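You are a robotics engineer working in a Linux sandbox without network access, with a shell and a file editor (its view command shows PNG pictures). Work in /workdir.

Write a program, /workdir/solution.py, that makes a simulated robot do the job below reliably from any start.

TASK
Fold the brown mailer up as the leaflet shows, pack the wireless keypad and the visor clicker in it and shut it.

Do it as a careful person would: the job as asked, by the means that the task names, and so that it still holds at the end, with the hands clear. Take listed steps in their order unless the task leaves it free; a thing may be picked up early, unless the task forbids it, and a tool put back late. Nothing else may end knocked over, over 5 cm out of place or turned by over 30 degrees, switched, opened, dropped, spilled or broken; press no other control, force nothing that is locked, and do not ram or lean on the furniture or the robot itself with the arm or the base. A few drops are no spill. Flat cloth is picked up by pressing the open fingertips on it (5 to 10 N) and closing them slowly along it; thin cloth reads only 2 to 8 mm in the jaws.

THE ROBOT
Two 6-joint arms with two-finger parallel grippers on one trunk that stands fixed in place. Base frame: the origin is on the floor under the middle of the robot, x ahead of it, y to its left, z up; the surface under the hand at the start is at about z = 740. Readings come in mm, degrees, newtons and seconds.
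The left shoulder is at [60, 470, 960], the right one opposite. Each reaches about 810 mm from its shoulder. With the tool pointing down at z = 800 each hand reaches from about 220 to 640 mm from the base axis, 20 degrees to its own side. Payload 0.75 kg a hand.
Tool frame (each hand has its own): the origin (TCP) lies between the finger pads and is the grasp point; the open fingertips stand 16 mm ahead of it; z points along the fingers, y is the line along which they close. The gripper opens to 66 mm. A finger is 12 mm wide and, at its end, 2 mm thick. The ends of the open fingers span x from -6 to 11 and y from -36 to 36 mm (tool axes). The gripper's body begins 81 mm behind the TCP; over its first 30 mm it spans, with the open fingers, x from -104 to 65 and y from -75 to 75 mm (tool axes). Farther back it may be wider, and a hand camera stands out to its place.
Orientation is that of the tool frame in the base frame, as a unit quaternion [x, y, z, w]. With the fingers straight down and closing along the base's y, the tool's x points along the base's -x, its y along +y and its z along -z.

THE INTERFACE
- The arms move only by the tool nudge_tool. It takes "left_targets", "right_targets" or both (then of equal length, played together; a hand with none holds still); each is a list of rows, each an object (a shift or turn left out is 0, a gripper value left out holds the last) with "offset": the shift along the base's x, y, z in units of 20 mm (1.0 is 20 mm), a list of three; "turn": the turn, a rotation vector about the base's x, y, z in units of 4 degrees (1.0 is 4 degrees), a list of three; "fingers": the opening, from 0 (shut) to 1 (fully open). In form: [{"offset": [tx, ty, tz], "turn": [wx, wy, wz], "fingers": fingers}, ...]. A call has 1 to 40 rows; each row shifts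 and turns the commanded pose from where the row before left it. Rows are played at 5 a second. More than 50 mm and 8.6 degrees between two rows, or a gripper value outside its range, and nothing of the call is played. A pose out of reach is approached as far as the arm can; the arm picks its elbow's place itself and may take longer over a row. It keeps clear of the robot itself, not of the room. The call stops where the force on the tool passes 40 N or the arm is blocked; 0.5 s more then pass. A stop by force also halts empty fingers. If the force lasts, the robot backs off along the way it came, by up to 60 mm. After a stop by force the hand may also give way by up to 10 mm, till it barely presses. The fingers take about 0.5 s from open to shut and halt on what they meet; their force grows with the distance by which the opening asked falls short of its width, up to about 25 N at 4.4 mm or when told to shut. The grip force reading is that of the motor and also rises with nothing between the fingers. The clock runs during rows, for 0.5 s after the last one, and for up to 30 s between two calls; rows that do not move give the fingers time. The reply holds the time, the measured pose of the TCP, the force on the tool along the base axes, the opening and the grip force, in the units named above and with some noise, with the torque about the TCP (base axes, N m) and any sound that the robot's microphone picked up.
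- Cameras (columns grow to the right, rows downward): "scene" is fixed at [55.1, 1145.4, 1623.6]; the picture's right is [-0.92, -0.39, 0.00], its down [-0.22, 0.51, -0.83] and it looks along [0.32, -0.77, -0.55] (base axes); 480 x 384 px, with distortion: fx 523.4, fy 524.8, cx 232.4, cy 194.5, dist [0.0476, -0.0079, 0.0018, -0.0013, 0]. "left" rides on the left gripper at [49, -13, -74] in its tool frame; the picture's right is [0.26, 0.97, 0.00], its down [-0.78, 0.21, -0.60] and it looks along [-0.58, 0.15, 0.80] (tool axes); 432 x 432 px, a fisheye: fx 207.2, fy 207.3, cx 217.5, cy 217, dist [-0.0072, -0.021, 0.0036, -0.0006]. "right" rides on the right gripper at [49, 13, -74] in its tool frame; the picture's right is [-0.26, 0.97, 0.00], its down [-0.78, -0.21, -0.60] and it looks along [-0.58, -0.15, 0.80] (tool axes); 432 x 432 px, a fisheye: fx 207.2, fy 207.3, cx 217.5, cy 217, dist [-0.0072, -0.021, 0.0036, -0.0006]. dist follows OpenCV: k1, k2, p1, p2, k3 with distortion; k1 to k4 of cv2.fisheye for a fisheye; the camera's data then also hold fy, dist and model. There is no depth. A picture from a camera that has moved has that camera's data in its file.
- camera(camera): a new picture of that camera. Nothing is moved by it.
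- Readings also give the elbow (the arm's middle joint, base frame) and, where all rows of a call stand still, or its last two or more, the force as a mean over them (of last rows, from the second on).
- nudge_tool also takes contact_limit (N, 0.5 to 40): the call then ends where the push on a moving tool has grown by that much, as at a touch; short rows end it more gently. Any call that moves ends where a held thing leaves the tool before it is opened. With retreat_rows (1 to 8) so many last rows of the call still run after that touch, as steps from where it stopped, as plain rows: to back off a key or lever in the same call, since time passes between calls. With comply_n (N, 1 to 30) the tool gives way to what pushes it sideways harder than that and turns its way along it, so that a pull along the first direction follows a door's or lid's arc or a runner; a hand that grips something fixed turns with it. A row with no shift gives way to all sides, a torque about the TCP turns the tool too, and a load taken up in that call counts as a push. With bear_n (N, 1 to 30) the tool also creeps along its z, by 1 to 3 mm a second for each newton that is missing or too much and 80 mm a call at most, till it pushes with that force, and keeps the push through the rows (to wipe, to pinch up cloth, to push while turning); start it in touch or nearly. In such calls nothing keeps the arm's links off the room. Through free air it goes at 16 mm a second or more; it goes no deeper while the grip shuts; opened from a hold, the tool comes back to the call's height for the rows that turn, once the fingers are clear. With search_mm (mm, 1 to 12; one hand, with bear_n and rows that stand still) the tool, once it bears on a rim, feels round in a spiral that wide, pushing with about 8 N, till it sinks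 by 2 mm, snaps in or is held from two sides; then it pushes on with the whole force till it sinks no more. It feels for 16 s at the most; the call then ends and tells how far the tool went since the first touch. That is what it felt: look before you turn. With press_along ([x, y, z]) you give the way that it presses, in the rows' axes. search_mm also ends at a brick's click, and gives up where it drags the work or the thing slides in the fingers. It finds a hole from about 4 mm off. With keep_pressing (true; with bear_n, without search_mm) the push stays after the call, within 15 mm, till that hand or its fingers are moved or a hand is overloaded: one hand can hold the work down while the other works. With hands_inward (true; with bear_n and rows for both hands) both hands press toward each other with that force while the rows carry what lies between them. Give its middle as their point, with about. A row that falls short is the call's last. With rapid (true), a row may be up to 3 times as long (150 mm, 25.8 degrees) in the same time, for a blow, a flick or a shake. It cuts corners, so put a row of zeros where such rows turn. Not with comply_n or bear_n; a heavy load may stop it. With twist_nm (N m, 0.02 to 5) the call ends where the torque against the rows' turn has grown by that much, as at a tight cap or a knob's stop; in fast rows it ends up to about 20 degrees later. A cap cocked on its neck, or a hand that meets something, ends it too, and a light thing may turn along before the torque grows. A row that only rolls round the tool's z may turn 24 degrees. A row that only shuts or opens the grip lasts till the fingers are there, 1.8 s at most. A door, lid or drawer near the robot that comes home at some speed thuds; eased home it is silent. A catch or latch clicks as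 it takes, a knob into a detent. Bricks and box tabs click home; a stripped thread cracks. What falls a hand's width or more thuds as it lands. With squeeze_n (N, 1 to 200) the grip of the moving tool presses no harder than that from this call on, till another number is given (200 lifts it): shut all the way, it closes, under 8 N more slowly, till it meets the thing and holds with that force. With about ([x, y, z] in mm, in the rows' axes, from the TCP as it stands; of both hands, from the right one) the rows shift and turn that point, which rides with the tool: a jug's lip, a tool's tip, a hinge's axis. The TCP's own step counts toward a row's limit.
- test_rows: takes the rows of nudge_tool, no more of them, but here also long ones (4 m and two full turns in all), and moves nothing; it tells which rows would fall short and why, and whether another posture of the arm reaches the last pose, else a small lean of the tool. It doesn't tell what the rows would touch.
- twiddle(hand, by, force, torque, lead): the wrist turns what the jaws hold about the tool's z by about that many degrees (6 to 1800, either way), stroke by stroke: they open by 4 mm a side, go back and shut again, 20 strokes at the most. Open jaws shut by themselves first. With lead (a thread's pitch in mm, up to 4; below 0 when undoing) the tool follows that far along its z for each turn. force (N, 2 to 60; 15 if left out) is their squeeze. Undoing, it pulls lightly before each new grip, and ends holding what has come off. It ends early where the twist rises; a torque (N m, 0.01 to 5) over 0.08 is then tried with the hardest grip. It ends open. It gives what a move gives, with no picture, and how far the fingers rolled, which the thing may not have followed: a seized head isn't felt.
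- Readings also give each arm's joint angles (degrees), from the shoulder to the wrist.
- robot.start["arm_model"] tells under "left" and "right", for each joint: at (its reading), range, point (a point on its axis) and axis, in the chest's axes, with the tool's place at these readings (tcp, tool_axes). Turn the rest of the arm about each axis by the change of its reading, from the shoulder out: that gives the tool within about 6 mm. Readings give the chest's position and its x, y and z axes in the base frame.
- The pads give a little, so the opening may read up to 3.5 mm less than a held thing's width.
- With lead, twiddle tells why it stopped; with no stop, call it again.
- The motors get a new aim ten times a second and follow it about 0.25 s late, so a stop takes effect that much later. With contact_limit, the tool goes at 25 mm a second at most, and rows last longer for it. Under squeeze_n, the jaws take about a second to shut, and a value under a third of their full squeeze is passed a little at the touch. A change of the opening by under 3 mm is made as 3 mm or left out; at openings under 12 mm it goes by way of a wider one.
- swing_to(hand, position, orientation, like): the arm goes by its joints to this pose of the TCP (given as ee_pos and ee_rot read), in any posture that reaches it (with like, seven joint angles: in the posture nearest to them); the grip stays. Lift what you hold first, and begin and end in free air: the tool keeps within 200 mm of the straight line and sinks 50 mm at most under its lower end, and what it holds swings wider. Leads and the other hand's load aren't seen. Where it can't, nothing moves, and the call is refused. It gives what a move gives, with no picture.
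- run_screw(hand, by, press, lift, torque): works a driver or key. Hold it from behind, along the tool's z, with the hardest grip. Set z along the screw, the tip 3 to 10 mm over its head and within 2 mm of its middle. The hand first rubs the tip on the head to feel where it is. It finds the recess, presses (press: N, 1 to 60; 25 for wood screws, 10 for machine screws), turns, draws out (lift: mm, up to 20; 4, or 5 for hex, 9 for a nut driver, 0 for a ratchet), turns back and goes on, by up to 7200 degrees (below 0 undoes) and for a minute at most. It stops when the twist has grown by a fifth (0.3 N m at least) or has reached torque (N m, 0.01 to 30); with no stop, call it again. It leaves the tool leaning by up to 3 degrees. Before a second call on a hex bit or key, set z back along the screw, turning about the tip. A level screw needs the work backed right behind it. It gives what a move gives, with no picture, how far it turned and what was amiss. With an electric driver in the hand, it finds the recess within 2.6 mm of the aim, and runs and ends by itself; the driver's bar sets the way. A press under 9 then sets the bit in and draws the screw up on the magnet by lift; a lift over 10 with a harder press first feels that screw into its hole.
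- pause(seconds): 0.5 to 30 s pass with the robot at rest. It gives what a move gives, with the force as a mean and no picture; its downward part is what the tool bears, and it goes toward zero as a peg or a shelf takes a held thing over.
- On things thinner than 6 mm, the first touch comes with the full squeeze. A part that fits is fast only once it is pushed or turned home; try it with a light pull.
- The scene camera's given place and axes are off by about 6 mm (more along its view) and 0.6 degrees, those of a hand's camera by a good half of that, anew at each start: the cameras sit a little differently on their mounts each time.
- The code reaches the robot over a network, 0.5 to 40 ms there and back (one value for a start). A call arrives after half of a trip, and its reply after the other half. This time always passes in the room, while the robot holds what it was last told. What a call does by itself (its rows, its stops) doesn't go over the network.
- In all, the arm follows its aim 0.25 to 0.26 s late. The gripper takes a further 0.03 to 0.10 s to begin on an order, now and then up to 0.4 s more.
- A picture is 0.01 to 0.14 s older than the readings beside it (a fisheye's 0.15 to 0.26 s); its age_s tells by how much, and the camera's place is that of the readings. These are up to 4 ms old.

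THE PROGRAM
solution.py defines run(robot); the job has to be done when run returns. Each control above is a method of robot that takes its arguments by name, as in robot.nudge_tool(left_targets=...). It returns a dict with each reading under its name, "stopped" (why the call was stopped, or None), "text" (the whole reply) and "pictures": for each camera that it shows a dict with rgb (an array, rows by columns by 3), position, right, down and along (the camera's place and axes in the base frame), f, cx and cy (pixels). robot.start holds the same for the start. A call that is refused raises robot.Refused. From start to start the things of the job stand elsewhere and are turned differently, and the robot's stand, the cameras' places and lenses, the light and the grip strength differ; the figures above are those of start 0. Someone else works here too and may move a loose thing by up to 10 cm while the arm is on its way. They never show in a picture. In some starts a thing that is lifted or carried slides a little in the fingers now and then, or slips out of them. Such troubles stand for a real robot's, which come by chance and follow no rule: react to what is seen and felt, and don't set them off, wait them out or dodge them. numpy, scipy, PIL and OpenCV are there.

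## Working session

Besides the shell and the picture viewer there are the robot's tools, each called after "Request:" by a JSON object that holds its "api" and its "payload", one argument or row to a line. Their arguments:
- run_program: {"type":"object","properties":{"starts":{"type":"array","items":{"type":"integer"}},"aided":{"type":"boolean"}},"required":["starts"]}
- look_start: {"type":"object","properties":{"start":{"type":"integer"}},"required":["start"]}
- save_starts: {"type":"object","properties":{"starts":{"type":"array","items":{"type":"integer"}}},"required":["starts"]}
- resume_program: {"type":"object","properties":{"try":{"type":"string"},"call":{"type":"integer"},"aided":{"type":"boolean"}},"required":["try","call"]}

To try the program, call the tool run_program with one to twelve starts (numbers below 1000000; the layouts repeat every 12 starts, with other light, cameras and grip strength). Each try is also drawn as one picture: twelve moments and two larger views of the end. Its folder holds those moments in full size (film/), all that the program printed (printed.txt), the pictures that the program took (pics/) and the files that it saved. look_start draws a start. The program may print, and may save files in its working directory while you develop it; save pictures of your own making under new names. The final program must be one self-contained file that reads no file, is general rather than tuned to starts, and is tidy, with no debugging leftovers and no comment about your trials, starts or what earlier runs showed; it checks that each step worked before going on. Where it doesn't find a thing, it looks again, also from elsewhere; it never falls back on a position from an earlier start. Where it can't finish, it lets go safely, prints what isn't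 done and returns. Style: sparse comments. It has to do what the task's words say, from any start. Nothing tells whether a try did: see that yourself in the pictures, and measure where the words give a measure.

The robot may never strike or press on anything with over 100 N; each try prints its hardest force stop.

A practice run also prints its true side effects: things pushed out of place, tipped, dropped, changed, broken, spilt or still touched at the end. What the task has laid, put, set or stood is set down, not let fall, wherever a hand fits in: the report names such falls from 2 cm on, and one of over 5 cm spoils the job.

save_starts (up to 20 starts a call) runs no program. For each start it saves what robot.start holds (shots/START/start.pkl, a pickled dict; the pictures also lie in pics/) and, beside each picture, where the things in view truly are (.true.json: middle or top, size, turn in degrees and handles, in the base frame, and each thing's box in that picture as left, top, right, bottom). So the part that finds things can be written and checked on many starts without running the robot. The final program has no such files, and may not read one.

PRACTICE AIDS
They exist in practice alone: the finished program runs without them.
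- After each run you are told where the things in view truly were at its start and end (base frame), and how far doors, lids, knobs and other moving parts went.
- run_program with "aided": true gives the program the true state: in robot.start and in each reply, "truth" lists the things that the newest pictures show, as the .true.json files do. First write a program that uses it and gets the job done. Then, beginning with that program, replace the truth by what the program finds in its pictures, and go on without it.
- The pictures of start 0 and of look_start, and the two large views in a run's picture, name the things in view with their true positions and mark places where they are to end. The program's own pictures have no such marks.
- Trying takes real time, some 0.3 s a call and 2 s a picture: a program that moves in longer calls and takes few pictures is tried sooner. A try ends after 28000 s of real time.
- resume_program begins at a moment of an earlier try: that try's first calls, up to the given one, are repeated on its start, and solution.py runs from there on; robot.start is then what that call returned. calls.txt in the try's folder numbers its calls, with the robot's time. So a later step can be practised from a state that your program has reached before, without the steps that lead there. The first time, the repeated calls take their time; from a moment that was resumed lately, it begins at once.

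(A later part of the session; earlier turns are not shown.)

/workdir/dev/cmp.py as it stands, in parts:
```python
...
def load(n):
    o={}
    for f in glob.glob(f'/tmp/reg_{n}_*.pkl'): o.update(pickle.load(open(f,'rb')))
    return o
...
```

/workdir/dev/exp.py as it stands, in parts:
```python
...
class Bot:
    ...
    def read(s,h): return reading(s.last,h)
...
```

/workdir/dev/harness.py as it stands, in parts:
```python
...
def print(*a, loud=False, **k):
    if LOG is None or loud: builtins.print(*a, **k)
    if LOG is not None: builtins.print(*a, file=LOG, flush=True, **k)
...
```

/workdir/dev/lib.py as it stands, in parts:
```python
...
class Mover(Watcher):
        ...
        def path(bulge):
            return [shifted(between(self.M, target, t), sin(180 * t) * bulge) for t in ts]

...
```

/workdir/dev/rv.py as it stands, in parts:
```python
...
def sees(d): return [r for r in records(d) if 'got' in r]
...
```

```bash
cd /workdir; cat runs/093_start119/log.txt | cut -c1-220
```

```text
/workdir/runs/093_start119
[627] r0: box=380,-43,-91 back=88 front=89 Lbe=71 Lfe=85 Linner=2 Lwing=2 Louter=5 Ltop=29 Rbe=90 Rfe=90 Rinner=90 Rwing=-1 Router=90 Rtop=89 | l tip [203.3   0.6  27.1] aim [202.1  -0.   28.2] F [ 4.9 -6.   1.2] w 0.0
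[629] r [11. 29. 21. 30.]: Linner=6 Louter=11 Ltop=44 | l tip [181.8   0.   52.2] aim [180.7  -0.   52.5] F [ 2.  -1.3 -4. ] w 0.0
[631] r [21. 35. 25. 31.]: back=87 Linner=9 Louter=19 Ltop=53 | l tip [159.3  -0.9  70.1] aim [158.2  -0.   70.6] F [ 2.3 -0.8 -4.8] w 0.0
[633] r [35. 39. 25. 32.]: back=86 Lbe=72 Linner=12 Louter=22 Ltop=66 | l tip [139.1  -1.2  83.4] aim [136.6  -0.   84.8] F [ 8.  -4.8  1.4] w 0.0
[635] r [49. 41. 25. 33.]: back=87 Lbe=73 Linner=1 Louter=6 Ltop=34 | l tip [114.8  -2.9  91.9] aim [114.2  -0.   92.5] F [ 5.5 -5.8  0.7] w 0.0
[637] r [60. 41. 25. 35.]: back=88 | l tip [94.7 -0.6 95.5] aim [95.2 -0.  95.4] F [ 3.7 -2.7  1.8] w 0.0
[639] r [71. 41. 25. 36.]:  | l tip [76.8 -1.  94.3] aim [76.5 -0.  94.5] F [ 5.3 -5.8  1.9] w 0.0
[641] r [81. 41. 25. 38.]:  | l tip [59.7 -0.5 92.7] aim [59.9 -0.  92.3] F [ 5.4 -4.2  2.1] w 0.0
[643] r [90. 41. 25. 40.]:  | l tip [44.7 -0.3 87.3] aim [45.6 -0.  86.5] F [ 2.8 -3.1  2.4] w 0.0
[653] raise_side:  | saw Louter=9 Ltop=14 Linner=17 0.66 OFF Lbe=87/73 Ltop=14/34 
[675] hold_middle:  | saw  0.62 OFF Lbe=86/73 Ltop=14/34 
[682] r0: Linner=2 | l tip [199.1  -1.1  34.6] aim [198.1  -0.   35.2] F [ 5.3 -7.2  2.8] w 0.0
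[684] r [13. 36. 23. 30.]: Linner=6 Louter=12 Ltop=52 | l tip [172.1  -0.7  59.2] aim [171.4  -0.   58.5] F [ 1.4 -0.8 -3.5] w 0.0
[686] r [24. 42. 25. 31.]: back=87 Linner=8 Louter=19 Ltop=62 | l tip [151.7  -1.   72.6] aim [149.7  -0.   74. ] F [ 1.4 -1.4 -4.1] w 0.0
[688] r [37. 46. 25. 32.]: Lbe=74 Linner=12 Louter=20 Ltop=78 | l tip [130.1  -1.   83.7] aim [127.6  -0.   85.2] F [ 5.8 -6.4  1.5] w 0.0
[690] r [50. 48. 25. 34.]: Linner=2 Louter=7 Ltop=38 | l tip [107.2  -1.6  88.8] aim [106.5  -0.   90.5] F [ 5.2 -6.5  0.9] w 0.0
[692] r [61. 48. 25. 35.]: back=88 | l tip [89.4 -0.6 90.2] aim [88.6 -0.  91.9] F [ 4.8 -4.7  0.9] w 0.0
[694] r [72. 48. 25. 36.]:  | l tip [70.   0.5 90.7] aim [69.8 -0.  91.1] F [ 3.4 -2.9  2. ] w 0.0
[696] r [81. 48. 25. 38.]:  | l tip [56.6 -0.3 86. ] aim [55.9 -0.  87.1] F [ 6.7 -5.2  2.3] w 0.0
[698] r [90. 48. 25. 40.]:  | l tip [43.3 -0.5 79.8] aim [42.9 -0.  80.9] F [ 6.6 -5.2  2.2] w 0.0
[708] raise_side:  | saw Louter=10 Ltop=16 Linner=20 0.64 OFF Ltop=16/38 
[716] r0: Linner=3 Louter=6 Ltop=39 | l tip [194.6  -0.3  39.7] aim [193.9  -0.   40.6] F [ 5.1 -5.9  2.9] w 0.0
[718] r [14. 38. 24. 30.]: Linner=6 Louter=14 Ltop=57 | l tip [165.3  -0.1  62.8] aim [165.6  -0.   62. ] F [ 2.2 -1.4 -4.3] w 0.0
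[720] r [26. 43. 25. 31.]: Linner=8 Louter=18 Ltop=68 | l tip [146.1   0.4  76.7] aim [145.5  -0.   76.8] F [ 2.1 -1.8 -4.6] w 0.0
[722] r [40. 46. 25. 32.]: Linner=2 Louter=7 Ltop=39 | l tip [123.2  -0.6  85.5] aim [123.7  -0.   86.5] F [ 6.  -5.4  0.8] w 0.0
[724] r [51. 48. 25. 34.]:  | l tip [103.8  -0.9  90. ] aim [104.1  -0.   90.9] F [ 5.9 -5.8 -0.1] w 0.0
[726] r [62. 48. 25. 35.]:  | l tip [86.9 -1.4 90.9] aim [86.7 -0.  91.9] F [ 5.5 -3.7  1.5] w 0.0
[728] r [73. 48. 25. 37.]:  | l tip [68.8 -0.3 89.5] aim [68.8 -0.  90.9] F [ 4.9 -5.6  1.2] w 0.0
[730] r [81. 48. 25. 38.]:  | l tip [55.4 -0.4 86. ] aim [55.5 -0.  86.9] F [ 6.2 -5.2  1.9] w 0.0
[732] r [90. 48. 25. 40.]:  | l tip [41.6 -0.4 81.1] aim [42.9 -0.  80.9] F [ 4.7 -3.9  1.9] w 0.0
[742] raise_side:  | saw Louter=9 Ltop=19 Linner=20 0.66 OFF Ltop=19/39 
[753] r0: Linner=3 Louter=6 Ltop=41 | l tip [193.7  -1.2  39.7] aim [193.  -0.  41.] F [ 5.3 -6.3  2.6] w 0.0
[755] r [14. 39. 24. 30.]: Linner=6 Louter=15 Ltop=56 | l tip [164.9  -1.2  62.6] aim [165.2  -0.   62.2] F [ 2.2 -3.1 -4.3] w 0.0
[757] r [27. 43. 25. 31.]: Linner=8 Louter=19 Ltop=69 | l tip [146.2  -0.5  76.9] aim [145.2  -0.   77. ] F [ 3.1 -1.6 -4.2] w 0.0
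[759] r [40. 47. 25. 32.]: Linner=2 Louter=7 Ltop=40 | l tip [123.1  -1.3  85.7] aim [123.4  -0.   86.6] F [ 6.5 -6.3  0.9] w 0.0
[761] r [51. 48. 25. 34.]:  | l tip [103.7  -1.5  90.2] aim [104.   -0.   90.9] F [ 5.6 -6.1  0.9] w 0.0
[763] r [62. 48. 25. 35.]:  | l tip [87.4 -1.4 90.3] aim [86.6 -0.  91.8] F [ 4.9 -4.8  1.9] w 0.0
[765] r [73. 48. 25. 37.]:  | l tip [68.8 -1.3 89.2] aim [68.8 -0.  90.9] F [ 7.1 -5.   1.7] w 0.0
[767] r [81. 48. 25. 38.]:  | l tip [55.  -1.5 85.4] aim [55.4 -0.  86.9] F [ 5.8 -5.5  1.8] w 0.0
[769] r [90. 48. 25. 40.]:  | l tip [42.9 -0.8 80.6] aim [42.9 -0.  80.9] F [ 4.8 -3.2  1.7] w 0.0
[779] raise_side:  | saw Louter=10 Ltop=18 Linner=20 0.65 OFF Ltop=18/40 
Trying to roll the left side wall in: the left side wall does not stay up
   ^ at 779 ['side_wall']
[782] failed:  | l tip [224.1 -42.3 213.9] aim [225.6 -42.2 212. ] F [-3.7  6.6 -0.2] w 66.0
[788] recover:  | saw Louter=10 Ltop=18 Linner=20 back=88 0.66  
[797] recover:  | saw Louter=9 Ltop=21 Linner=20 back=88 0.75 OFF Linner=20/2 Ltop=21/40 
[813] hold_middle: box=381,-42,-91 | saw  0.65 OFF Ltop=20/40 
  choose left (-16, 0, 20) -6.7
[829] ear: Lbe=89 Lwing=3 | saw Lbe=88 Lfe=82 back=88 0.62 OFF Ltop=20/40 
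[837] r0:  | l tip [194.2  -0.4  40.5] aim [192.4  -0.   41.9] F [ 5.  -6.5  2.9] w 0.0
[839] r [15. 39. 25. 30.]: Linner=6 Louter=14 Ltop=57 | l tip [165.3  -0.1  63.1] aim [164.2  -0.   62.8] F [ 1.6 -2.5 -4.9] w 0.0
[841] r [27. 43. 25. 31.]: Linner=7 Louter=23 Ltop=63 | l tip [147.1   0.5  76. ] aim [144.4  -0.   77.4] F [ 1.1 -0.7 -4.5] w 0.0
[843] r [40. 47. 25. 33.]: Linner=10 Ltop=79 | l tip [125.1   1.1  85.7] aim [122.7  -0.   86.8] F [ 7.1 -4.8  1.8] w 0.0
[845] r [52. 48. 25. 34.]: Linner=2 Louter=6 Ltop=42 | l tip [104.7  -0.2  89.7] aim [103.6  -0.   91. ] F [ 5.6 -5.9  1.1] w 0.0
[847] r [63. 48. 25. 35.]:  | l tip [87.2  0.4 90.2] aim [86.3 -0.  91.8] F [ 6.  -6.1  1.3] w 0.0
[849] r [73. 48. 25. 37.]:  | l tip [69.1  0.9 89.5] aim [68.6 -0.  90.9] F [ 5.2 -5.4  1.6] w 0.0
[851] r [81. 48. 25. 38.]:  | l tip [56.5  0.8 85.1] aim [55.4 -0.  86.9] F [ 6.6 -4.6  1. ] w 0.0
[853] r [90. 48. 25. 40.]:  | l tip [43.7  0.9 79.8] aim [42.9 -0.  80.9] F [ 4.3 -4.3  2.2] w 0.0
[863] raise_side:  | saw Louter=9 Ltop=20 Linner=21 0.67 OFF Ltop=20/42 
[871] r0: Ltop=43 | l tip [192.5  -1.7  40.5] aim [191.8  -0.   41.7] F [ 5.3 -5.3  3.4] w 0.0
[873] r [14. 39. 24. 30.]: Linner=5 Louter=14 Ltop=57 | l tip [165.3  -0.5  63.3] aim [164.4  -0.   62.6] F [ 1.1 -1.2 -5. ] w 0.0
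[875] r [27. 43. 25. 31.]: Linner=7 Louter=22 Ltop=66 | l tip [145.9   0.3  77.1] aim [144.6  -0.   77.3] F [ 2.7 -0.9 -4.5] w 0.0
[877] r [40. 47. 25. 32.]: Linner=10 Louter=23 Ltop=80 | l tip [124.3   0.4  85.9] aim [122.9  -0.   86.7] F [ 6.6 -6.9  1.6] w 0.0
[879] r [52. 48. 25. 34.]: Linner=2 Louter=7 Ltop=43 | l tip [104.5  -0.1  90.2] aim [103.7  -0.   91. ] F [ 5.5 -5.9  1. ] w 0.0
[881] r [62. 48. 25. 35.]:  | l tip [87.4 -0.7 90.5] aim [86.4 -0.  91.8] F [ 5.4 -4.9  1.7] w 0.0
[883] r [73. 48. 25. 37.]:  | l tip [69.3 -1.1 89.7] aim [68.6 -0.  90.9] F [ 5.4 -5.2  1.7] w 0.0
[885] r [81. 48. 25. 38.]:  | l tip [54.2  0.4 87.7] aim [55.4 -0.  86.9] F [ 3.6 -3.2  2.2] w 0.0
[887] r [90. 48. 25. 40.]:  | l tip [43.5 -1.1 80.1] aim [42.9 -0.  80.9] F [ 5.2 -5.   2.6] w 0.0
[897] raise_side:  | saw Louter=10 Ltop=21 Linner=20 0.67 OFF Ltop=21/43 
[905] r0: Louter=6 | l tip [191.   -2.2  43.3] aim [190.3  -0.   43.9] F [ 5.9 -5.3  3.2] w 0.0
[907] r [15. 40. 25. 30.]: Linner=6 Louter=15 Ltop=59 | l tip [161.9  -0.4  64.8] aim [162.  -0.  64.] F [ 2.1 -2.4 -4.4] w 0.0
[909] r [28. 43. 25. 31.]: Linner=7 Louter=22 Ltop=68 | l tip [143.2   0.3  79.9] aim [142.8  -0.   78.4] F [ 0.9  1.7 -4.4] w 0.0
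[911] r [41. 47. 25. 33.]: Linner=10 Ltop=82 | l tip [122.3  -0.4  86. ] aim [121.2  -0.   87.2] F [ 6.5 -6.4  0.9] w 0.0
[913] r [52. 48. 25. 34.]: Linner=2 Louter=7 Ltop=44 | l tip [102.3  -1.5  90.6] aim [102.7  -0.   91.1] F [ 6.1 -5.9  0. ] w 0.0
[915] r [63. 48. 25. 35.]:  | l tip [86.4 -1.5 90.9] aim [85.6 -0.  91.8] F [ 5.9 -5.5  1.8] w 0.0
[917] r [73. 48. 25. 37.]:  | l tip [68.7 -1.5 90. ] aim [68.2 -0.  90.8] F [ 6.4 -5.5  1.2] w 0.0
[919] r [81. 48. 25. 38.]:  | l tip [55.8 -1.2 85.6] aim [55.2 -0.  86.8] F [ 6.5 -4.5  2. ] w 0.0
[921] r [90. 48. 25. 40.]:  | l tip [43.  -1.4 80.2] aim [42.9 -0.  80.9] F [ 5.8 -5.   2.1] w 0.0
[931] raise_side:  | saw Louter=10 Ltop=22 Linner=20 0.66 OFF Ltop=22/44 
Trying to roll the left side wall in: the left side wall does not stay up
   ^ at 931 ['side_wall']
[934] failed:  | l tip [225.1 -42.9 211.7] aim [225.6 -41.9 212. ] F [-3.7  6.2  0.1] w 65.5
[940] recover:  | saw Louter=10 Ltop=19 Linner=24 back=88 0.65  
[949] recover:  | saw Louter=9 Ltop=27 Linner=18 back=88 0.74 OFF Linner=18/2 Ltop=27/44 
[964] hold_middle: box=382,-41,-91 | saw  0.65 OFF Ltop=27/44 
[971] r0: Linner=3 Louter=6 Ltop=46 | l tip [188.7  -0.1  44.7] aim [188.7  -0.   44.8] F [ 4.6 -6.3  2. ] w 0.0
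[973] r [16. 40. 25. 30.]: Linner=5 Louter=16 Ltop=58 | l tip [161.1   0.5  66.1] aim [161.2  -0.   64.7] F [ 1.4 -2.3 -3.7] w 0.0
[975] r [29. 43. 25. 31.]: Linner=7 Louter=22 Ltop=69 | l tip [142.2   0.2  80. ] aim [142.1  -0.   78.7] F [ 1.5 -1.7 -3.7] w 0.0
[977] r [41. 47. 25. 33.]: Linner=2 Louter=7 Ltop=44 | l tip [120.1  -0.   87.2] aim [120.6  -0.   87.4] F [ 5.6 -6.9  0.7] w 0.0
[979] r [53. 48. 25. 34.]:  | l tip [101.8   0.   90.9] aim [102.3  -0.   91.1] F [ 5.7 -5.3  1.7] w 0.0
[981] r [63. 48. 25. 35.]:  | l tip [84.9  0.9 91.6] aim [85.3 -0.  91.8] F [ 5.4 -6.3  0.4] w 0.0
[983] r [73. 48. 25. 37.]:  | l tip [68.2 -0.9 89.8] aim [68.1 -0.  90.8] F [ 5.4 -5.9  1.9] w 0.0
[985] r [82. 48. 25. 38.]:  | l tip [54.9 -0.8 86.3] aim [55.1 -0.  86.8] F [ 5.3 -5.1  2.6] w 0.0
[987] r [90. 48. 25. 40.]:  | l tip [41.9 -0.9 80.7] aim [42.9 -0.  80.9] F [ 6.5 -4.8  1.3] w 0.0
[997] raise_side:  | saw Louter=10 Ltop=22 Linner=21 0.68 OFF Ltop=22/44 
[1004] r0: Linner=3 Louter=6 Ltop=47 | l tip [188.2   0.4  44.8] aim [189.2  -0.   44.8] F [ 4.7 -6.3  1.6] w 0.0
[1006] r [16. 40. 25. 30.]: Linner=5 Louter=17 Ltop=59 | l tip [159.3  -0.   66.8] aim [161.2  -0.   64.7] F [ 2.7 -1.6 -5. ] w 0.0
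[1008] r [29. 43. 25. 31.]: Linner=7 Louter=22 Ltop=69 | l tip [141.7   0.4  80.1] aim [142.1  -0.   78.8] F [ 1.1 -2.  -4.7] w 0.0
[1010] r [41. 47. 25. 33.]: Linner=2 Louter=7 Ltop=44 | l tip [119.1   0.1  87.1] aim [120.6  -0.   87.4] F [ 4.5 -6.   0.9] w 0.0
[1012] r [53. 48. 25. 34.]:  | l tip [101.2  -1.1  91.4] aim [102.3  -0.   91.1] F [ 5.  -5.2  1. ] w 0.0
[1014] r [63. 48. 25. 35.]:  | l tip [83.4  0.4 92.2] aim [85.3 -0.  91.8] F [ 3.1 -2.8  1.9] w 0.0
[1016] r [73. 48. 25. 37.]: Lfe=84 | l tip [67.5 -0.7 91. ] aim [68.1 -0.  90.8] F [ 4.2 -4.   0.5] w 0.0
[1018] r [82. 48. 25. 38.]: back=89 | l tip [53.7  0.3 87.3] aim [55.1 -0.  86.8] F [ 6.  -4.7  1.7] w 0.0
[1020] r [90. 48. 25. 40.]:  | l tip [41.9 -0.7 81.4] aim [42.9 -0.  80.9] F [ 6.3 -5.9  3.1] w 0.0
[1030] raise_side:  | saw Louter=10 Ltop=22 Linner=22 0.68 OFF Ltop=22/44 
[1037] r0: front=90 Linner=3 Ltop=45 | l tip [188.7   0.2  44.9] aim [188.9  -0.   44.9] F [ 4.  -6.4  2.2] w 0.0
[1039] r [16. 40. 25. 30.]: Linner=5 Louter=16 Ltop=58 | l tip [160.3   0.6  66.6] aim [161.   -0.   64.8] F [ 1.2 -1.1 -5.5] w 0.0
[1041] r [29. 43. 25. 31.]: Linner=7 Louter=22 Ltop=70 | l tip [141.7  -0.1  80.3] aim [142.   -0.   78.8] F [ 2.3 -1.5 -4.5] w 0.0
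[1043] r [41. 47. 25. 33.]: Linner=2 Louter=7 Ltop=44 | l tip [118.9  -0.6  87.1] aim [120.5  -0.   87.4] F [ 4.7 -5.6  1.9] w 0.0
[1045] r [53. 48. 25. 34.]:  | l tip [100.7  -0.2  91.4] aim [102.2  -0.   91.2] F [ 5.6 -6.   0.7] w 0.0
[1047] r [63. 48. 25. 35.]:  | l tip [84.1 -0.2 93.1] aim [85.3 -0.  91.8] F [ 7.  -5.6  1.4] w 0.0
[1049] r [73. 48. 25. 37.]:  | l tip [66.6 -1.  90.8] aim [68.1 -0.  90.8] F [ 5.4 -4.7  2.5] w 0.0
[1051] r [82. 48. 25. 38.]:  | l tip [54.  -0.2 86.7] aim [55.1 -0.  86.8] F [ 5.2 -5.3  1.9] w 0.0
[1053] r [90. 48. 25. 40.]:  | l tip [41.4 -0.9 81.4] aim [42.9 -0.  80.9] F [ 5.4 -5.6  2.2] w 0.0
[1063] raise_side:  | saw Louter=10 Ltop=22 Linner=21 0.68 OFF Ltop=22/44 
Trying to roll the left side wall in: the left side wall does not stay up
   ^ at 1063 ['side_wall']
[1066] failed:  | l tip [225.7 -43.1 212. ] aim [225.5 -42.2 212. ] F [-3.9  6.2  0.4] w 65.5
[1072] recover: Rwing=0 | saw Louter=9 Ltop=25 Linner=19 back=88 0.63  
[1081] recover:  | saw Louter=9 Ltop=24 Linner=22 back=88 0.74 OFF Linner=22/2 Ltop=24/44 
[1095] hold_middle: box=383,-39,-91 | saw  0.63 OFF Ltop=23/44 
[1103] r0: Linner=3 Louter=6 Ltop=46 | l tip [188.2   0.8  45.9] aim [188.6  -0.   45.2] F [ 5.9 -5.9  1.8] w 0.0
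[1105] r [16. 40. 25. 30.]: Linner=5 Louter=16 Ltop=59 | l tip [160.6   0.6  66.6] aim [160.8  -0.   65. ] F [ 1.7 -1.7 -4.3] w 0.0
[1107] r [29. 43. 25. 31.]: Linner=7 Louter=22 Ltop=69 | l tip [142.4   0.   79.7] aim [141.8  -0.   78.9] F [ 2.1 -1.1 -4.5] w 0.0
[1109] r [41. 47. 25. 33.]: Linner=2 Louter=7 Ltop=44 | l tip [120.7  -0.5  87.9] aim [120.3  -0.   87.4] F [ 5.3 -6.6  1.7] w 0.0
[1111] r [53. 48. 25. 34.]:  | l tip [102.4  -1.7  91.7] aim [102.1  -0.   91.2] F [ 5.2 -5.9  1.1] w 0.0
[1113] r [63. 48. 25. 35.]:  | l tip [84.   0.4 92.6] aim [85.2 -0.  91.8] F [ 5.1 -5.1  1.9] w 0.0
[1115] r [73. 48. 25. 37.]:  | l tip [67.6 -0.4 90.8] aim [68.  -0.  90.7] F [ 6.  -5.6  2.2] w 0.0
[1117] r [82. 48. 25. 38.]:  | l tip [55.4  0.1 87.3] aim [55.1 -0.  86.8] F [ 5.3 -5.   1.8] w 0.0
[1119] r [90. 48. 25. 40.]:  | l tip [42.6  0.3 81.7] aim [42.9 -0.  80.9] F [ 6.4 -4.2  1.9] w 0.0
[1129] raise_side:  | saw Louter=9 Ltop=23 Linner=21 0.67 OFF Ltop=23/44 
[1139] r0: Linner=3 Ltop=46 | l tip [187.8   1.   45.6] aim [188.8  -0.   44.7] F [ 4.6 -5.8  1.6] w 0.0
[1141] r [16. 40. 25. 30.]: Linner=5 Louter=16 Ltop=58 | l tip [160.5  -0.2  65.7] aim [161.3  -0.   64.6] F [ 2.  -1.7 -4.9] w 0.0
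[1143] r [28. 43. 25. 31.]: Linner=7 Louter=22 Ltop=68 | l tip [143.   -1.5  78.2] aim [142.2  -0.   78.7] F [ 2.6 -1.1 -3.7] w 0.0
[1145] r [41. 47. 25. 33.]: Linner=2 Louter=7 Ltop=44 | l tip [119.9  -1.3  89.3] aim [120.7  -0.   87.3] F [ 4.9 -6.3  0.6] w 0.0
[1147] r [52. 48. 25. 34.]:  | l tip [101.8  -1.3  92.6] aim [102.3  -0.   91.1] F [ 4.9 -6.5  1. ] w 0.0
[1149] r [63. 48. 25. 35.]:  | l tip [84.4  0.2 93.7] aim [85.4 -0.  91.8] F [ 6.2 -5.2  1.8] w 0.0
[1151] r [73. 48. 25. 37.]:  | l tip [66.7 -1.2 92.3] aim [68.1 -0.  90.8] F [ 6.  -5.3  1.3] w 0.0
[1153] r [81. 48. 25. 38.]:  | l tip [54.6 -1.4 88.5] aim [55.1 -0.  86.8] F [ 5.4 -4.9  2.4] w 0.0
[1155] r [90. 48. 25. 40.]:  | l tip [42.6 -1.4 82.4] aim [42.9 -0.  80.9] F [ 6.4 -4.7  2.2] w 0.0
[1165] raise_side:  | saw Louter=10 Ltop=21 Linner=21 0.67 OFF Ltop=21/44 
[1176] r0: Ltop=45 | l tip [189.2   0.4  45.3] aim [189.   -0.   45.2] F [ 5.8 -5.   2.2] w 0.0
[1178] r [16. 40. 25. 30.]: Linner=5 Louter=17 Ltop=59 | l tip [159.7  -0.4  66.7] aim [160.8  -0.   65. ] F [ 1.  -0.8 -4.3] w 0.0
[1180] r [29. 43. 25. 31.]: Linner=7 Louter=22 Ltop=69 | l tip [142.7  -0.9  78.9] aim [141.8  -0.   78.9] F [ 1.5 -1.3 -4.3] w 0.0
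[1182] r [41. 47. 25. 33.]: Linner=2 Louter=7 Ltop=44 | l tip [120.   -1.7  88.1] aim [120.3  -0.   87.4] F [ 5.4 -4.2  2.1] w 0.0
[1184] r [53. 48. 25. 34.]:  | l tip [102.3  -2.1  91.1] aim [102.1  -0.   91.2] F [ 5.5 -5.9  0.9] w 0.0
[1186] r [63. 48. 25. 35.]:  | l tip [84.1 -0.8 92.7] aim [85.2 -0.  91.8] F [ 4.9 -4.4  2.5] w 0.0
[1188] r [73. 48. 25. 37.]:  | l tip [67.4 -1.6 91.6] aim [68.  -0.  90.7] F [ 4.8 -4.5  2.9] w 0.0
[1190] r [82. 48. 25. 38.]:  | l tip [55.1 -1.5 87.5] aim [55.1 -0.  86.8] F [ 6.6 -5.2  2.6] w 0.0
[1192] r [90. 48. 25. 40.]:  | l tip [42.2 -2.7 81.5] aim [42.9 -0.  80.9] F [ 5.9 -5.2  2. ] w 0.0
[1202] raise_side:  | saw Louter=9 Ltop=23 Linner=21 0.67 OFF Ltop=23/44 
Trying to roll the left side wall in: the left side wall does not stay up
   ^ at 1202 ['side_wall']
[1205] failed:  | l tip [227.1 -42.8 210.9] aim [225.5 -42.2 212. ] F [-3.4  6.6  0.2] w 66.0
[1211] recover: box=384,-38,-91 | saw Louter=9 Ltop=23 Linner=21 back=88 0.64  
[1220] recover:  | saw Louter=8 Ltop=28 Linner=18 back=88 0.75 OFF Linner=18/2 Ltop=28/44 
[1233] hold_middle:  | saw  0.65 OFF Ltop=27/44 
[1244] r0: Linner=3 Louter=6 Ltop=47 | l tip [187.5   1.2  45.4] aim [188.5  -0.   44.8] F [ 4.7 -5.7  2.4] w 0.0
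[1246] r [16. 40. 25. 30.]: Linner=5 Louter=15 Ltop=59 | l tip [161.1  -0.   65.4] aim [161.2  -0.   64.7] F [ 2.6 -1.8 -4.2] w 0.0
[1248] r [29. 43. 25. 31.]: Linner=7 Louter=22 Ltop=68 | l tip [143.2  -1.   79.5] aim [142.1  -0.   78.7] F [ 2.3 -1.  -4.8] w 0.0
[1250] r [41. 47. 25. 33.]: Linner=2 Louter=7 Ltop=44 | l tip [119.7  -1.1  88.3] aim [120.6  -0.   87.4] F [ 4.6 -6.   1.4] w 0.0
[1252] r [53. 48. 25. 34.]:  | l tip [102.6  -1.9  91.5] aim [102.3  -0.   91.1] F [ 6.1 -6.1  0.5] w 0.0
[1254] r [63. 48. 25. 35.]:  | l tip [85.8 -1.9 92.3] aim [85.3 -0.  91.8] F [ 6.3 -5.2  1.2] w 0.0
[1256] r [73. 48. 25. 37.]:  | l tip [67.8 -2.1 92.1] aim [68.1 -0.  90.8] F [ 5.3 -4.9  2.7] w 0.0
[1258] r [82. 48. 25. 38.]:  | l tip [55.  -0.7 88.6] aim [55.1 -0.  86.8] F [ 4.8 -5.3  1.8] w 0.0
[1260] r [90. 48. 25. 40.]:  | l tip [43.2 -1.5 81.6] aim [42.9 -0.  80.9] F [ 5.8 -4.   1.7] w 0.0
[1270] raise_side:  | saw Louter=10 Ltop=22 Linner=21 0.67 OFF Ltop=22/44 
[1277] r0: Linner=3 Ltop=45 | l tip [188.5   1.3  45.6] aim [188.6  -0.   45.4] F [ 4.2 -5.7  1.9] w 0.0
[1279] r [16. 40. 25. 30.]: Linner=5 Louter=16 Ltop=58 | l tip [160.5  -0.5  65.6] aim [160.6  -0.   65.2] F [ 1.6 -2.5 -4.6] w 0.0
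[1281] r [29. 43. 25. 31.]: Linner=7 Louter=21 Ltop=69 | l tip [142.5  -1.1  79.8] aim [141.6  -0.   79. ] F [ 2.8 -1.5 -3.9] w 0.0
[1283] r [42. 47. 25. 33.]: Linner=2 Louter=7 Ltop=44 | l tip [119.8  -1.6  87.8] aim [120.1  -0.   87.5] F [ 3.9 -3.4  1.4] w 0.0
[1285] r [53. 48. 25. 34.]:  | l tip [102.7  -2.   91.4] aim [102.   -0.   91.2] F [ 5.8 -6.1  1.9] w 0.0
[1287] r [63. 48. 25. 35.]:  | l tip [85.1 -0.1 93.3] aim [85.1 -0.  91.8] F [ 5.3 -5.1  1.5] w 0.0
[1289] r [73. 48. 25. 37.]:  | l tip [68.3 -1.5 92. ] aim [68.  -0.  90.7] F [ 6.6 -4.5  1.8] w 0.0
[1291] r [82. 48. 25. 38.]:  | l tip [54.2 -1.  88.5] aim [55.1 -0.  86.7] F [ 4.6 -4.   2.5] w 0.0
[1293] r [90. 48. 25. 40.]:  | l tip [42.4 -1.1 82.5] aim [42.9 -0.  80.9] F [ 6.  -5.7  2.2] w 0.0
[1303] raise_side:  | saw Louter=10 Ltop=23 Linner=21 0.67 OFF Ltop=23/44 
[1310] r0: Ltop=45 | l tip [189.2   0.6  45.2] aim [188.7  -0.   45.2] F [ 5.1 -7.1  1.8] w 0.0
[1312] r [16. 40. 25. 30.]: Linner=5 Louter=16 Ltop=58 | l tip [161.8  -1.4  65.3] aim [160.8  -0.   65. ] F [ 1.3 -2.  -4.6] w 0.0
[1314] r [29. 43. 25. 31.]: Linner=7 Louter=22 Ltop=69 | l tip [142.9  -2.   78.4] aim [141.8  -0.   78.9] F [ 2.7 -2.4 -4.3] w 0.0
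[1316] r [41. 47. 25. 33.]: Linner=2 Louter=7 Ltop=44 | l tip [120.4  -2.   87.9] aim [120.3  -0.   87.4] F [ 6.1 -5.9  1.1] w 0.0
[1318] r [53. 48. 25. 34.]:  | l tip [102.5  -3.4  90.7] aim [102.1  -0.   91.2] F [ 5.8 -6.   1. ] w 0.0
[1320] r [63. 48. 25. 35.]:  | l tip [85.  -1.4 92.7] aim [85.2 -0.  91.8] F [ 5.8 -6.1  2. ] w 0.0
[1322] r [73. 48. 25. 37.]:  | l tip [68.  -0.8 90.6] aim [68.  -0.  90.7] F [ 5.6 -5.5  2.5] w 0.0
[1324] r [82. 48. 25. 38.]:  | l tip [55.7 -0.  87.5] aim [55.1 -0.  86.8] F [ 5.1 -5.9  2.2] w 0.0
[1326] r [90. 48. 25. 40.]:  | l tip [43.7 -0.8 81.3] aim [42.9 -0.  80.9] F [ 5.6 -4.6  2. ] w 0.0
[1336] raise_side:  | saw Louter=9 Ltop=22 Linner=21 0.67 OFF Ltop=22/44 
Trying to roll the left side wall in: the left side wall does not stay up
   ^ at 1336 ['side_wall']
[1339] failed:  | l tip [227.8 -40.3 212.5] aim [225.2 -42.2 212. ] F [-3.7  6.2  0.2] w 65.5
[1345] recover: box=384,-37,-91 | saw Louter=11 Ltop=20 Linner=21 back=88 0.62  
[1354] recover:  | saw Louter=9 Ltop=26 Linner=19 back=88 0.75 OFF Linner=19/2 Ltop=26/44 
[1368] hold_middle: box=385,-37,-91 | saw  0.63 OFF Ltop=26/44 
[1378] r0: Ltop=45 | l tip [189.3  -1.2  44.8] aim [188.6  -0.   45.1] F [ 4.  -4.8  2.5] w 0.0
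[1380] r [16. 40. 25. 30.]: Linner=5 Louter=15 Ltop=59 | l tip [161.7  -2.9  65.3] aim [160.8  -0.   65. ] F [ 1.2 -0.3 -4.3] w 0.0
[1382] r [29. 43. 25. 31.]: Linner=7 Louter=22 Ltop=69 | l tip [143.   -2.8  78.1] aim [141.8  -0.   78.9] F [ 2.4 -1.5 -4.3] w 0.0
[1384] r [41. 47. 25. 33.]: Linner=2 Louter=7 Ltop=44 | l tip [120.9  -3.5  87.2] aim [120.4  -0.   87.4] F [ 5.8 -5.2  1.5] w 0.0
[1386] r [53. 48. 25. 34.]:  | l tip [102.3  -3.6  90.3] aim [102.1  -0.   91.2] F [ 4.9 -5.7  0.9] w 0.0
[1388] r [63. 48. 25. 35.]:  | l tip [84.3 -1.5 91.6] aim [85.2 -0.  91.8] F [ 5.6 -5.1  1.4] w 0.0
[1390] r [73. 48. 25. 37.]:  | l tip [67.6 -1.8 90.3] aim [68.  -0.  90.7] F [ 5.5 -5.4  1.6] w 0.0
[1392] r [82. 48. 25. 38.]:  | l tip [55.7 -1.9 86.1] aim [55.1 -0.  86.8] F [ 6.5 -5.2  1.9] w 0.0
[1394] r [90. 48. 25. 40.]:  | l tip [43.6 -1.9 80.6] aim [42.9 -0.  80.9] F [ 5.7 -5.6  2.3] w 0.0
[1404] raise_side: box=384,-37,-91 | saw Louter=9 Ltop=22 Linner=21 0.67 OFF Ltop=22/44 
[1412] r0:  | l tip [189.7  -1.7  45.2] aim [188.6  -0.   45.2] F [ 4.9 -5.   2. ] w 0.0
[1414] r [16. 40. 25. 30.]: Linner=5 Louter=14 Ltop=60 | l tip [162.7  -2.7  64.5] aim [160.8  -0.   65. ] F [ 1.9 -2.  -4.8] w 0.0
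[1416] r [29. 43. 25. 31.]: Linner=7 Louter=22 Ltop=68 | l tip [144.7  -3.3  76.8] aim [141.8  -0.   78.9] F [ 1.9 -1.5 -5.1] w 0.0
[1418] r [41. 47. 25. 33.]: Linner=2 Louter=7 Ltop=45 | l tip [121.8  -3.9  86.8] aim [120.3  -0.   87.4] F [ 5.2 -7.2  1.3] w 0.0
[1420] r [53. 48. 25. 34.]:  | l tip [103.5  -4.   90.5] aim [102.1  -0.   91.2] F [ 5.4 -6.6  1.1] w 0.0
[1422] r [63. 48. 25. 35.]:  | l tip [84.6 -1.9 91.8] aim [85.2 -0.  91.8] F [ 4.6 -4.5  2.1] w 0.0
[1424] r [73. 48. 25. 37.]:  | l tip [68.6 -1.1 89.7] aim [68.  -0.  90.7] F [ 5.1 -5.8  2. ] w 0.0
[1426] r [82. 48. 25. 38.]:  | l tip [55.8 -1.3 86.3] aim [55.1 -0.  86.8] F [ 5.4 -5.6  1.7] w 0.0
[1428] r [90. 48. 25. 40.]:  | l tip [44.1 -1.8 79.8] aim [42.9 -0.  80.9] F [ 5.1 -5.2  1.5] w 0.0
[1438] raise_side: Ltop=44 | saw Louter=9 Ltop=24 Linner=20 0.67 OFF Ltop=24/44 
[1445] r0: Ltop=45 | l tip [188.9  -0.3  45.7] aim [188.3  -0.   45.4] F [ 4.2 -5.9  2. ] w 0.0
[1447] r [16. 40. 25. 30.]: Linner=5 Louter=14 Ltop=60 | l tip [161.8  -1.3  65.1] aim [160.6  -0.   65.2] F [ 2.1 -1.6 -4.1] w 0.0
[1449] r [29. 43. 25. 31.]: Linner=7 Louter=22 Ltop=69 | l tip [143.1  -1.8  78.6] aim [141.6  -0.   79. ] F [ 1.4 -2.1 -4.7] w 0.0
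[1451] r [42. 47. 25. 33.]: Linner=2 Louter=7 Ltop=45 | l tip [120.5  -2.4  87.3] aim [120.2  -0.   87.5] F [ 4.9 -6.1  1.7] w 0.0
[1453] r [53. 48. 25. 34.]:  | l tip [103.1  -3.9  90.1] aim [102.   -0.   91.2] F [ 4.6 -6.4  2.4] w 0.0
[1455] r [63. 48. 25. 35.]:  | l tip [85.  -1.1 91.5] aim [85.1 -0.  91.8] F [ 5.9 -5.3  2.2] w 0.0
[1457] r [73. 48. 25. 37.]:  | l tip [68.2 -0.3 91. ] aim [68.  -0.  90.7] F [ 5.9 -4.6  2.9] w 0.0
[1459] r [82. 48. 25. 38.]:  | l tip [55.5 -0.1 86.7] aim [55.1 -0.  86.7] F [ 5.6 -4.7  2. ] w 0.0
[1461] r [90. 48. 25. 40.]:  | l tip [42.8  0.4 81.9] aim [42.9 -0.  80.9] F [ 3.1 -3.3  1.7] w 0.0
[1471] raise_side:  | saw Louter=9 Ltop=24 Linner=21 0.67 OFF Ltop=24/45 
Trying to roll the left side wall in: the left side wall does not stay up
   ^ at 1471 ['side_wall']
[1474] failed:  | l tip [229.5 -39.4 212.2] aim [225.5 -42.3 212. ] F [-3.1  6.3  0.5] w 66.0
FAILED step 7 roll the left side wall in at call 1474 t 2305
```

```bash
cd /workdir; cat > dev/t53.py <<'E'
import sys,glob,pickle
sys.path.insert(0,'/workdir/dev')
exec(open('/workdir/dev/lib.py').read())
out=[]
for d in sorted(sum([glob.glob(f'/workdir/runs/{r}_*') for r in sys.argv[1:]],[])):
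    recs=[]
    try:
        with open(d+'/sees.pkl','rb') as f:
            while True: recs.append(pickle.load(f))
    except (EOFError,FileNotFoundError): pass
    seen=set()
    for a,b in zip(recs,recs[1:]):
        if b['tag']=='raise_side' and 'got' in a:
            h=b['worker']
            if h in seen: continue
            seen.add(h);g=lambda r,k:round(r['stale'].get(h+' '+k,0),1)
            out.append((min(g(a,'front ear'),g(a,'back ear')),d[-12:],h[0],'fe',g(a,'front ear'),'be',g(a,'back ear'),'seen',round(a['got'][1][h+' front ear']),round(a['got'][1][h+' back ear']),'->',g(b,'outer'),g(b,'top'),'fe',g(b,'front ear')))
for o in sorted(out)[:22]: print(*o[1:])
for h in 'lr': print(h,np.percentile([o[4] for o in out if o[2]==h],[0,5,25,50,95]),np.percentile([o[6] for o in out if o[2]==h],[0,5,25,50,95]))
E
timeout 500 python3 dev/t53.py 079 080 082 088 089 090; grep -n "Lbe\|Lfe" runs/090_start119/log.txt | head -24 | cut -c1-190
```

```text
090_start119 l fe 84.9 be 66.7 seen 84 88 -> 5.5 28.7 fe 84.9
090_start298 l fe 85.4 be 68.7 seen 82 73 -> 44.3 15.9 fe 86.1
088_start285 l fe 81.5 be 69.1 seen 82 92 -> 43.0 18.7 fe 84.5
088_start299 l fe 85.7 be 70.1 seen 86 76 -> 48.1 9.5 fe 86.4
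088_start225 l fe 84.6 be 70.3 seen 86 73 -> 44.8 16.9 fe 85.3
090_start213 l fe 84.5 be 70.3 seen 82 71 -> 44.9 15.5 fe 85.3
089_start210 l fe 85.9 be 71.1 seen 85 70 -> 47.4 5.5 fe 86.7
079_start112 l fe 83.4 be 71.2 seen 81 71 -> 46.7 15.9 fe 84.9
080_start129 l fe 84.7 be 71.2 seen 83 89 -> 46.4 16.8 fe 85.4
088_start247 l fe 84.7 be 71.4 seen 85 86 -> 46.4 3.5 fe 85.4
079_start114 l fe 85.6 be 71.5 seen 85 72 -> 47.1 3.7 fe 86.2
089_start221 l fe 82.7 be 71.5 seen 84 73 -> 47.4 8.2 fe 85.0
090_start212 l fe 84.2 be 71.5 seen 81 69 -> 46.7 11.6 fe 84.9
080_start128 l fe 84.1 be 71.6 seen 81 80 -> 47.7 4.3 fe 85.1
089_start236 l fe 84.2 be 71.9 seen 81 71 -> 48.2 9.1 fe 85.1
089_start247 l fe 83.5 be 71.9 seen 85 74 -> 46.3 14.5 fe 84.8
079_start108 l fe 84.3 be 73.0 seen 81 82 -> 48.3 11.2 fe 85.1
079_start119 l fe 84.5 be 73.0 seen 85 72 -> 48.9 13.4 fe 85.3
080_start131 l fe 84.4 be 73.0 seen 81 70 -> 48.3 3.8 fe 85.4
090_start202 l fe 83.1 be 73.7 seen 82 76 -> 47.8 13.6 fe 85.0
088_start233 l fe 83.1 be 73.8 seen 81 86 -> 47.5 12.8 fe 85.1
089_start252 l fe 84.3 be 74.1 seen 84 75 -> 48.4 11.8 fe 85.7
l [81.5  82.7  83.75 84.2  86.18] [66.7  70.16 73.   77.2  87.14]
r [84.1  85.34 86.7  87.3  89.22] [81.8  82.24 83.6  84.2  85.78]
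39:[313] front_wall: box=378,-40,-89 front=95 Lfe=-42 Rfe=-42 | saw front=92 Lfe=-40 Rfe=-42 back=73 0.76  
43:[341] ear: box=380,-40,-91 back=66 Lbe=81 Lwing=2 | saw Lbe=82 Lfe=-42 back=68 0.74  
44:[355] ear: box=379,-40,-91 front=89 Lfe=86 | saw Lbe=82 Lfe=85 front=89 0.72  
56:[465] raise_side: Lfe=85 Rinner=5 Router=48 Rtop=13 | saw Router=48 Rtop=6 Rinner=13 0.69  
59:[505] hold_upright: back=89 Lbe=80 Rbe=86 | saw back=90 Lbe=91 0.67  
60:[517] u5: box=380,-38,-91 back=91 Lbe=75 Rbe=90 Rfe=90 Rinner=46 Router=90 Rtop=99 | r tip [69.6 -8.7 27.8] aim [72.2 -8.  25. ] F [ 2.9 -2.   3. ] w 36.1
62:[523] close: box=379,-43,-90 back=88 front=88 Lbe=66 Rinner=100 Rtop=81 | r tip [87.6 -9.  28.9] aim [85.5 -8.  26.2] F [ 1.  -1.1  0. ] w 8.8
63:[531] side_wall: Rinner=98 | saw Router=92 Rtop=80 Rinner=107 0.67 OFF Lbe=90/66 
64:[557] side_wall: Rinner=86 Rtop=93 | saw  0.69 OFF Lbe=89/66 
66:[569] hold_middle: box=379,-42,-90 | saw  0.65 OFF Lbe=89/66 
69:[587] lift: box=379,-43,-90 | saw Louter=2 Ltop=4 Linner=4 0.62 OFF Lbe=88/66 
72:[604] lift: back=88 Lbe=67 Linner=0 Louter=0 Ltop=12 | saw Louter=2 Ltop=5 Linner=4 0.65 OFF Lbe=88/67 
74:[620] raise_side: front=89 Lbe=71 Linner=1 Louter=6 Ltop=29 Rinner=90 Rtop=89 | saw Louter=8 Ltop=12 Linner=14 0.66 OFF Lbe=87/71 Ltop=12/29 
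75:[638] raise_side: Linner=2 Louter=7 | saw Louter=10 Ltop=12 Linner=16 0.64 OFF Lbe=87/71 Ltop=12/29 
76:[654] raise_side: Lbe=72 | saw Louter=9 Ltop=12 Linner=15 0.65 OFF Lbe=86/72 Ltop=12/29 
84:[719] raise_side: Lbe=73 | saw Louter=10 Ltop=12 Linner=16 0.67 OFF Ltop=12/29 
93:[781] ear: Lbe=88 Linner=3 Lwing=3 Louter=6 Ltop=30 lid=1 | saw Lbe=86 Lfe=86 back=88 0.64 OFF Ltop=13/30 
115:[1017] raise_side: Lfe=86 Louter=18 | saw Louter=19 Ltop=12 Linner=16 0.69  
124:[1109] curl: Lfe=88 Linner=8 Louter=76 Ltop=96 Rinner=86 Rtop=94 | l tip [86.1 -5.  64.1] aim [83.5 -0.  63.1] F [-4.3  5.5  3.3] w 0.0
125:[1124] curl_side: Lfe=86 Linner=3 Louter=45 Ltop=56 Rtop=93 | saw Louter=45 Ltop=45 Linner=15 back=88 front=88 0.73  
128:[1151] u5: box=377,-33,-89 Lbe=90 Lfe=90 Linner=48 Louter=90 Ltop=99 lid=0 | l tip [71.2 -7.2 23.3] aim [72.2 -8.  25. ] F [ 5.7 -2.7  3.2] w 37.4
```

```bash
cd /workdir; diff -r src /tmp/src_090; wc -l src/*; grep -n "def \|^class " src/l_fold.py
```

```text
diff -r src/g_world.py /tmp/src_090/g_world.py
116,117c116
<         margins = (margin, 7.0) if H[OTHER[hand]].holding else (26.0, margin, 7.0)  # a holding hand is not kept waiting
<         route = next(filter(None, (self.route(hand, arm.goal, q, least) for least in margins)), None)
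---
>         route = self.route(hand, arm.goal, q, margin) or self.route(hand, arm.goal, q, 7.0)
diff -r src/l_fold.py /tmp/src_090/l_fold.py
192,194c192,193
<         table = RAISE + (0, np.clip(sum(self.side[1:]) - 10, 0, 35), 0, 0)  # a flap that has curled does not reach as far
<         first = np.interp(edge_height(self.side), [edge_height(row) for row in table[:3]], (0, 1, 2))
<         rows = [row_at(table, u) for u in np.linspace(first + 0.2, 4, 16)]
---
>         first = np.interp(edge_height(self.side), [edge_height(row) for row in RAISE[:3]], (0, 1, 2))
>         rows = [row_at(RAISE, u) for u in np.linspace(first + 0.2, 4, 16)]
200c199
<         poses = [curl_pose(*row_at(table, u), None, *stance) for u in np.linspace(4, 1.7, 8)]
---
>         poses = [curl_pose(*row_at(RAISE, u), None, *stance) for u in np.linspace(4, 1.7, 8)]
   212 src/a_geom.py
    85 src/b_model.py
   140 src/c_fit.py
   283 src/d_arms.py
    45 src/e_calib.py
    96 src/f_shape.py
   126 src/g_world.py
   276 src/h_touch.py
   173 src/i_find.py
   178 src/j_look.py
   294 src/k_move.py
   337 src/l_fold.py
   100 src/m_pack.py
   174 src/m_shut.py
    93 src/z_run.py
  2612 total
8:class Builder(Mover):
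11:    def __init__(self, hands):
16:    def wait(self, seconds):
19:    def stays(self, name, good, least):
23:    def begin(self, hand, *creases):
37:    def move_to(self, target):
44:        def grip(tilt, slant):
61:    def lift(self, stroke, creases, high):
72:    def back_wall(self):
100:    def front_wall(self):
111:        def opening(angle):
114:        def shove(angle):
135:    def ear(self, name):
138:        def push(angle, *change):
141:        def face(angle):
144:        def plan(*change):
159:    def ears(self, hand):
169:    def hold_middle(self):
174:    def hold_wall(self):
178:    def side(self):
181:    def curl_stance(self, rows, r):
182:        def plan(*stance):
187:    def raise_side(self):
205:    def curl_side(self):
222:    def hold_upright(self):
240:    def pull_ear(self, degrees):
245:    def roll_side(self):
271:    def seat_side(self, clicks):
296:    def pinch_side(self):
305:    def side_wall(self, hand):
```

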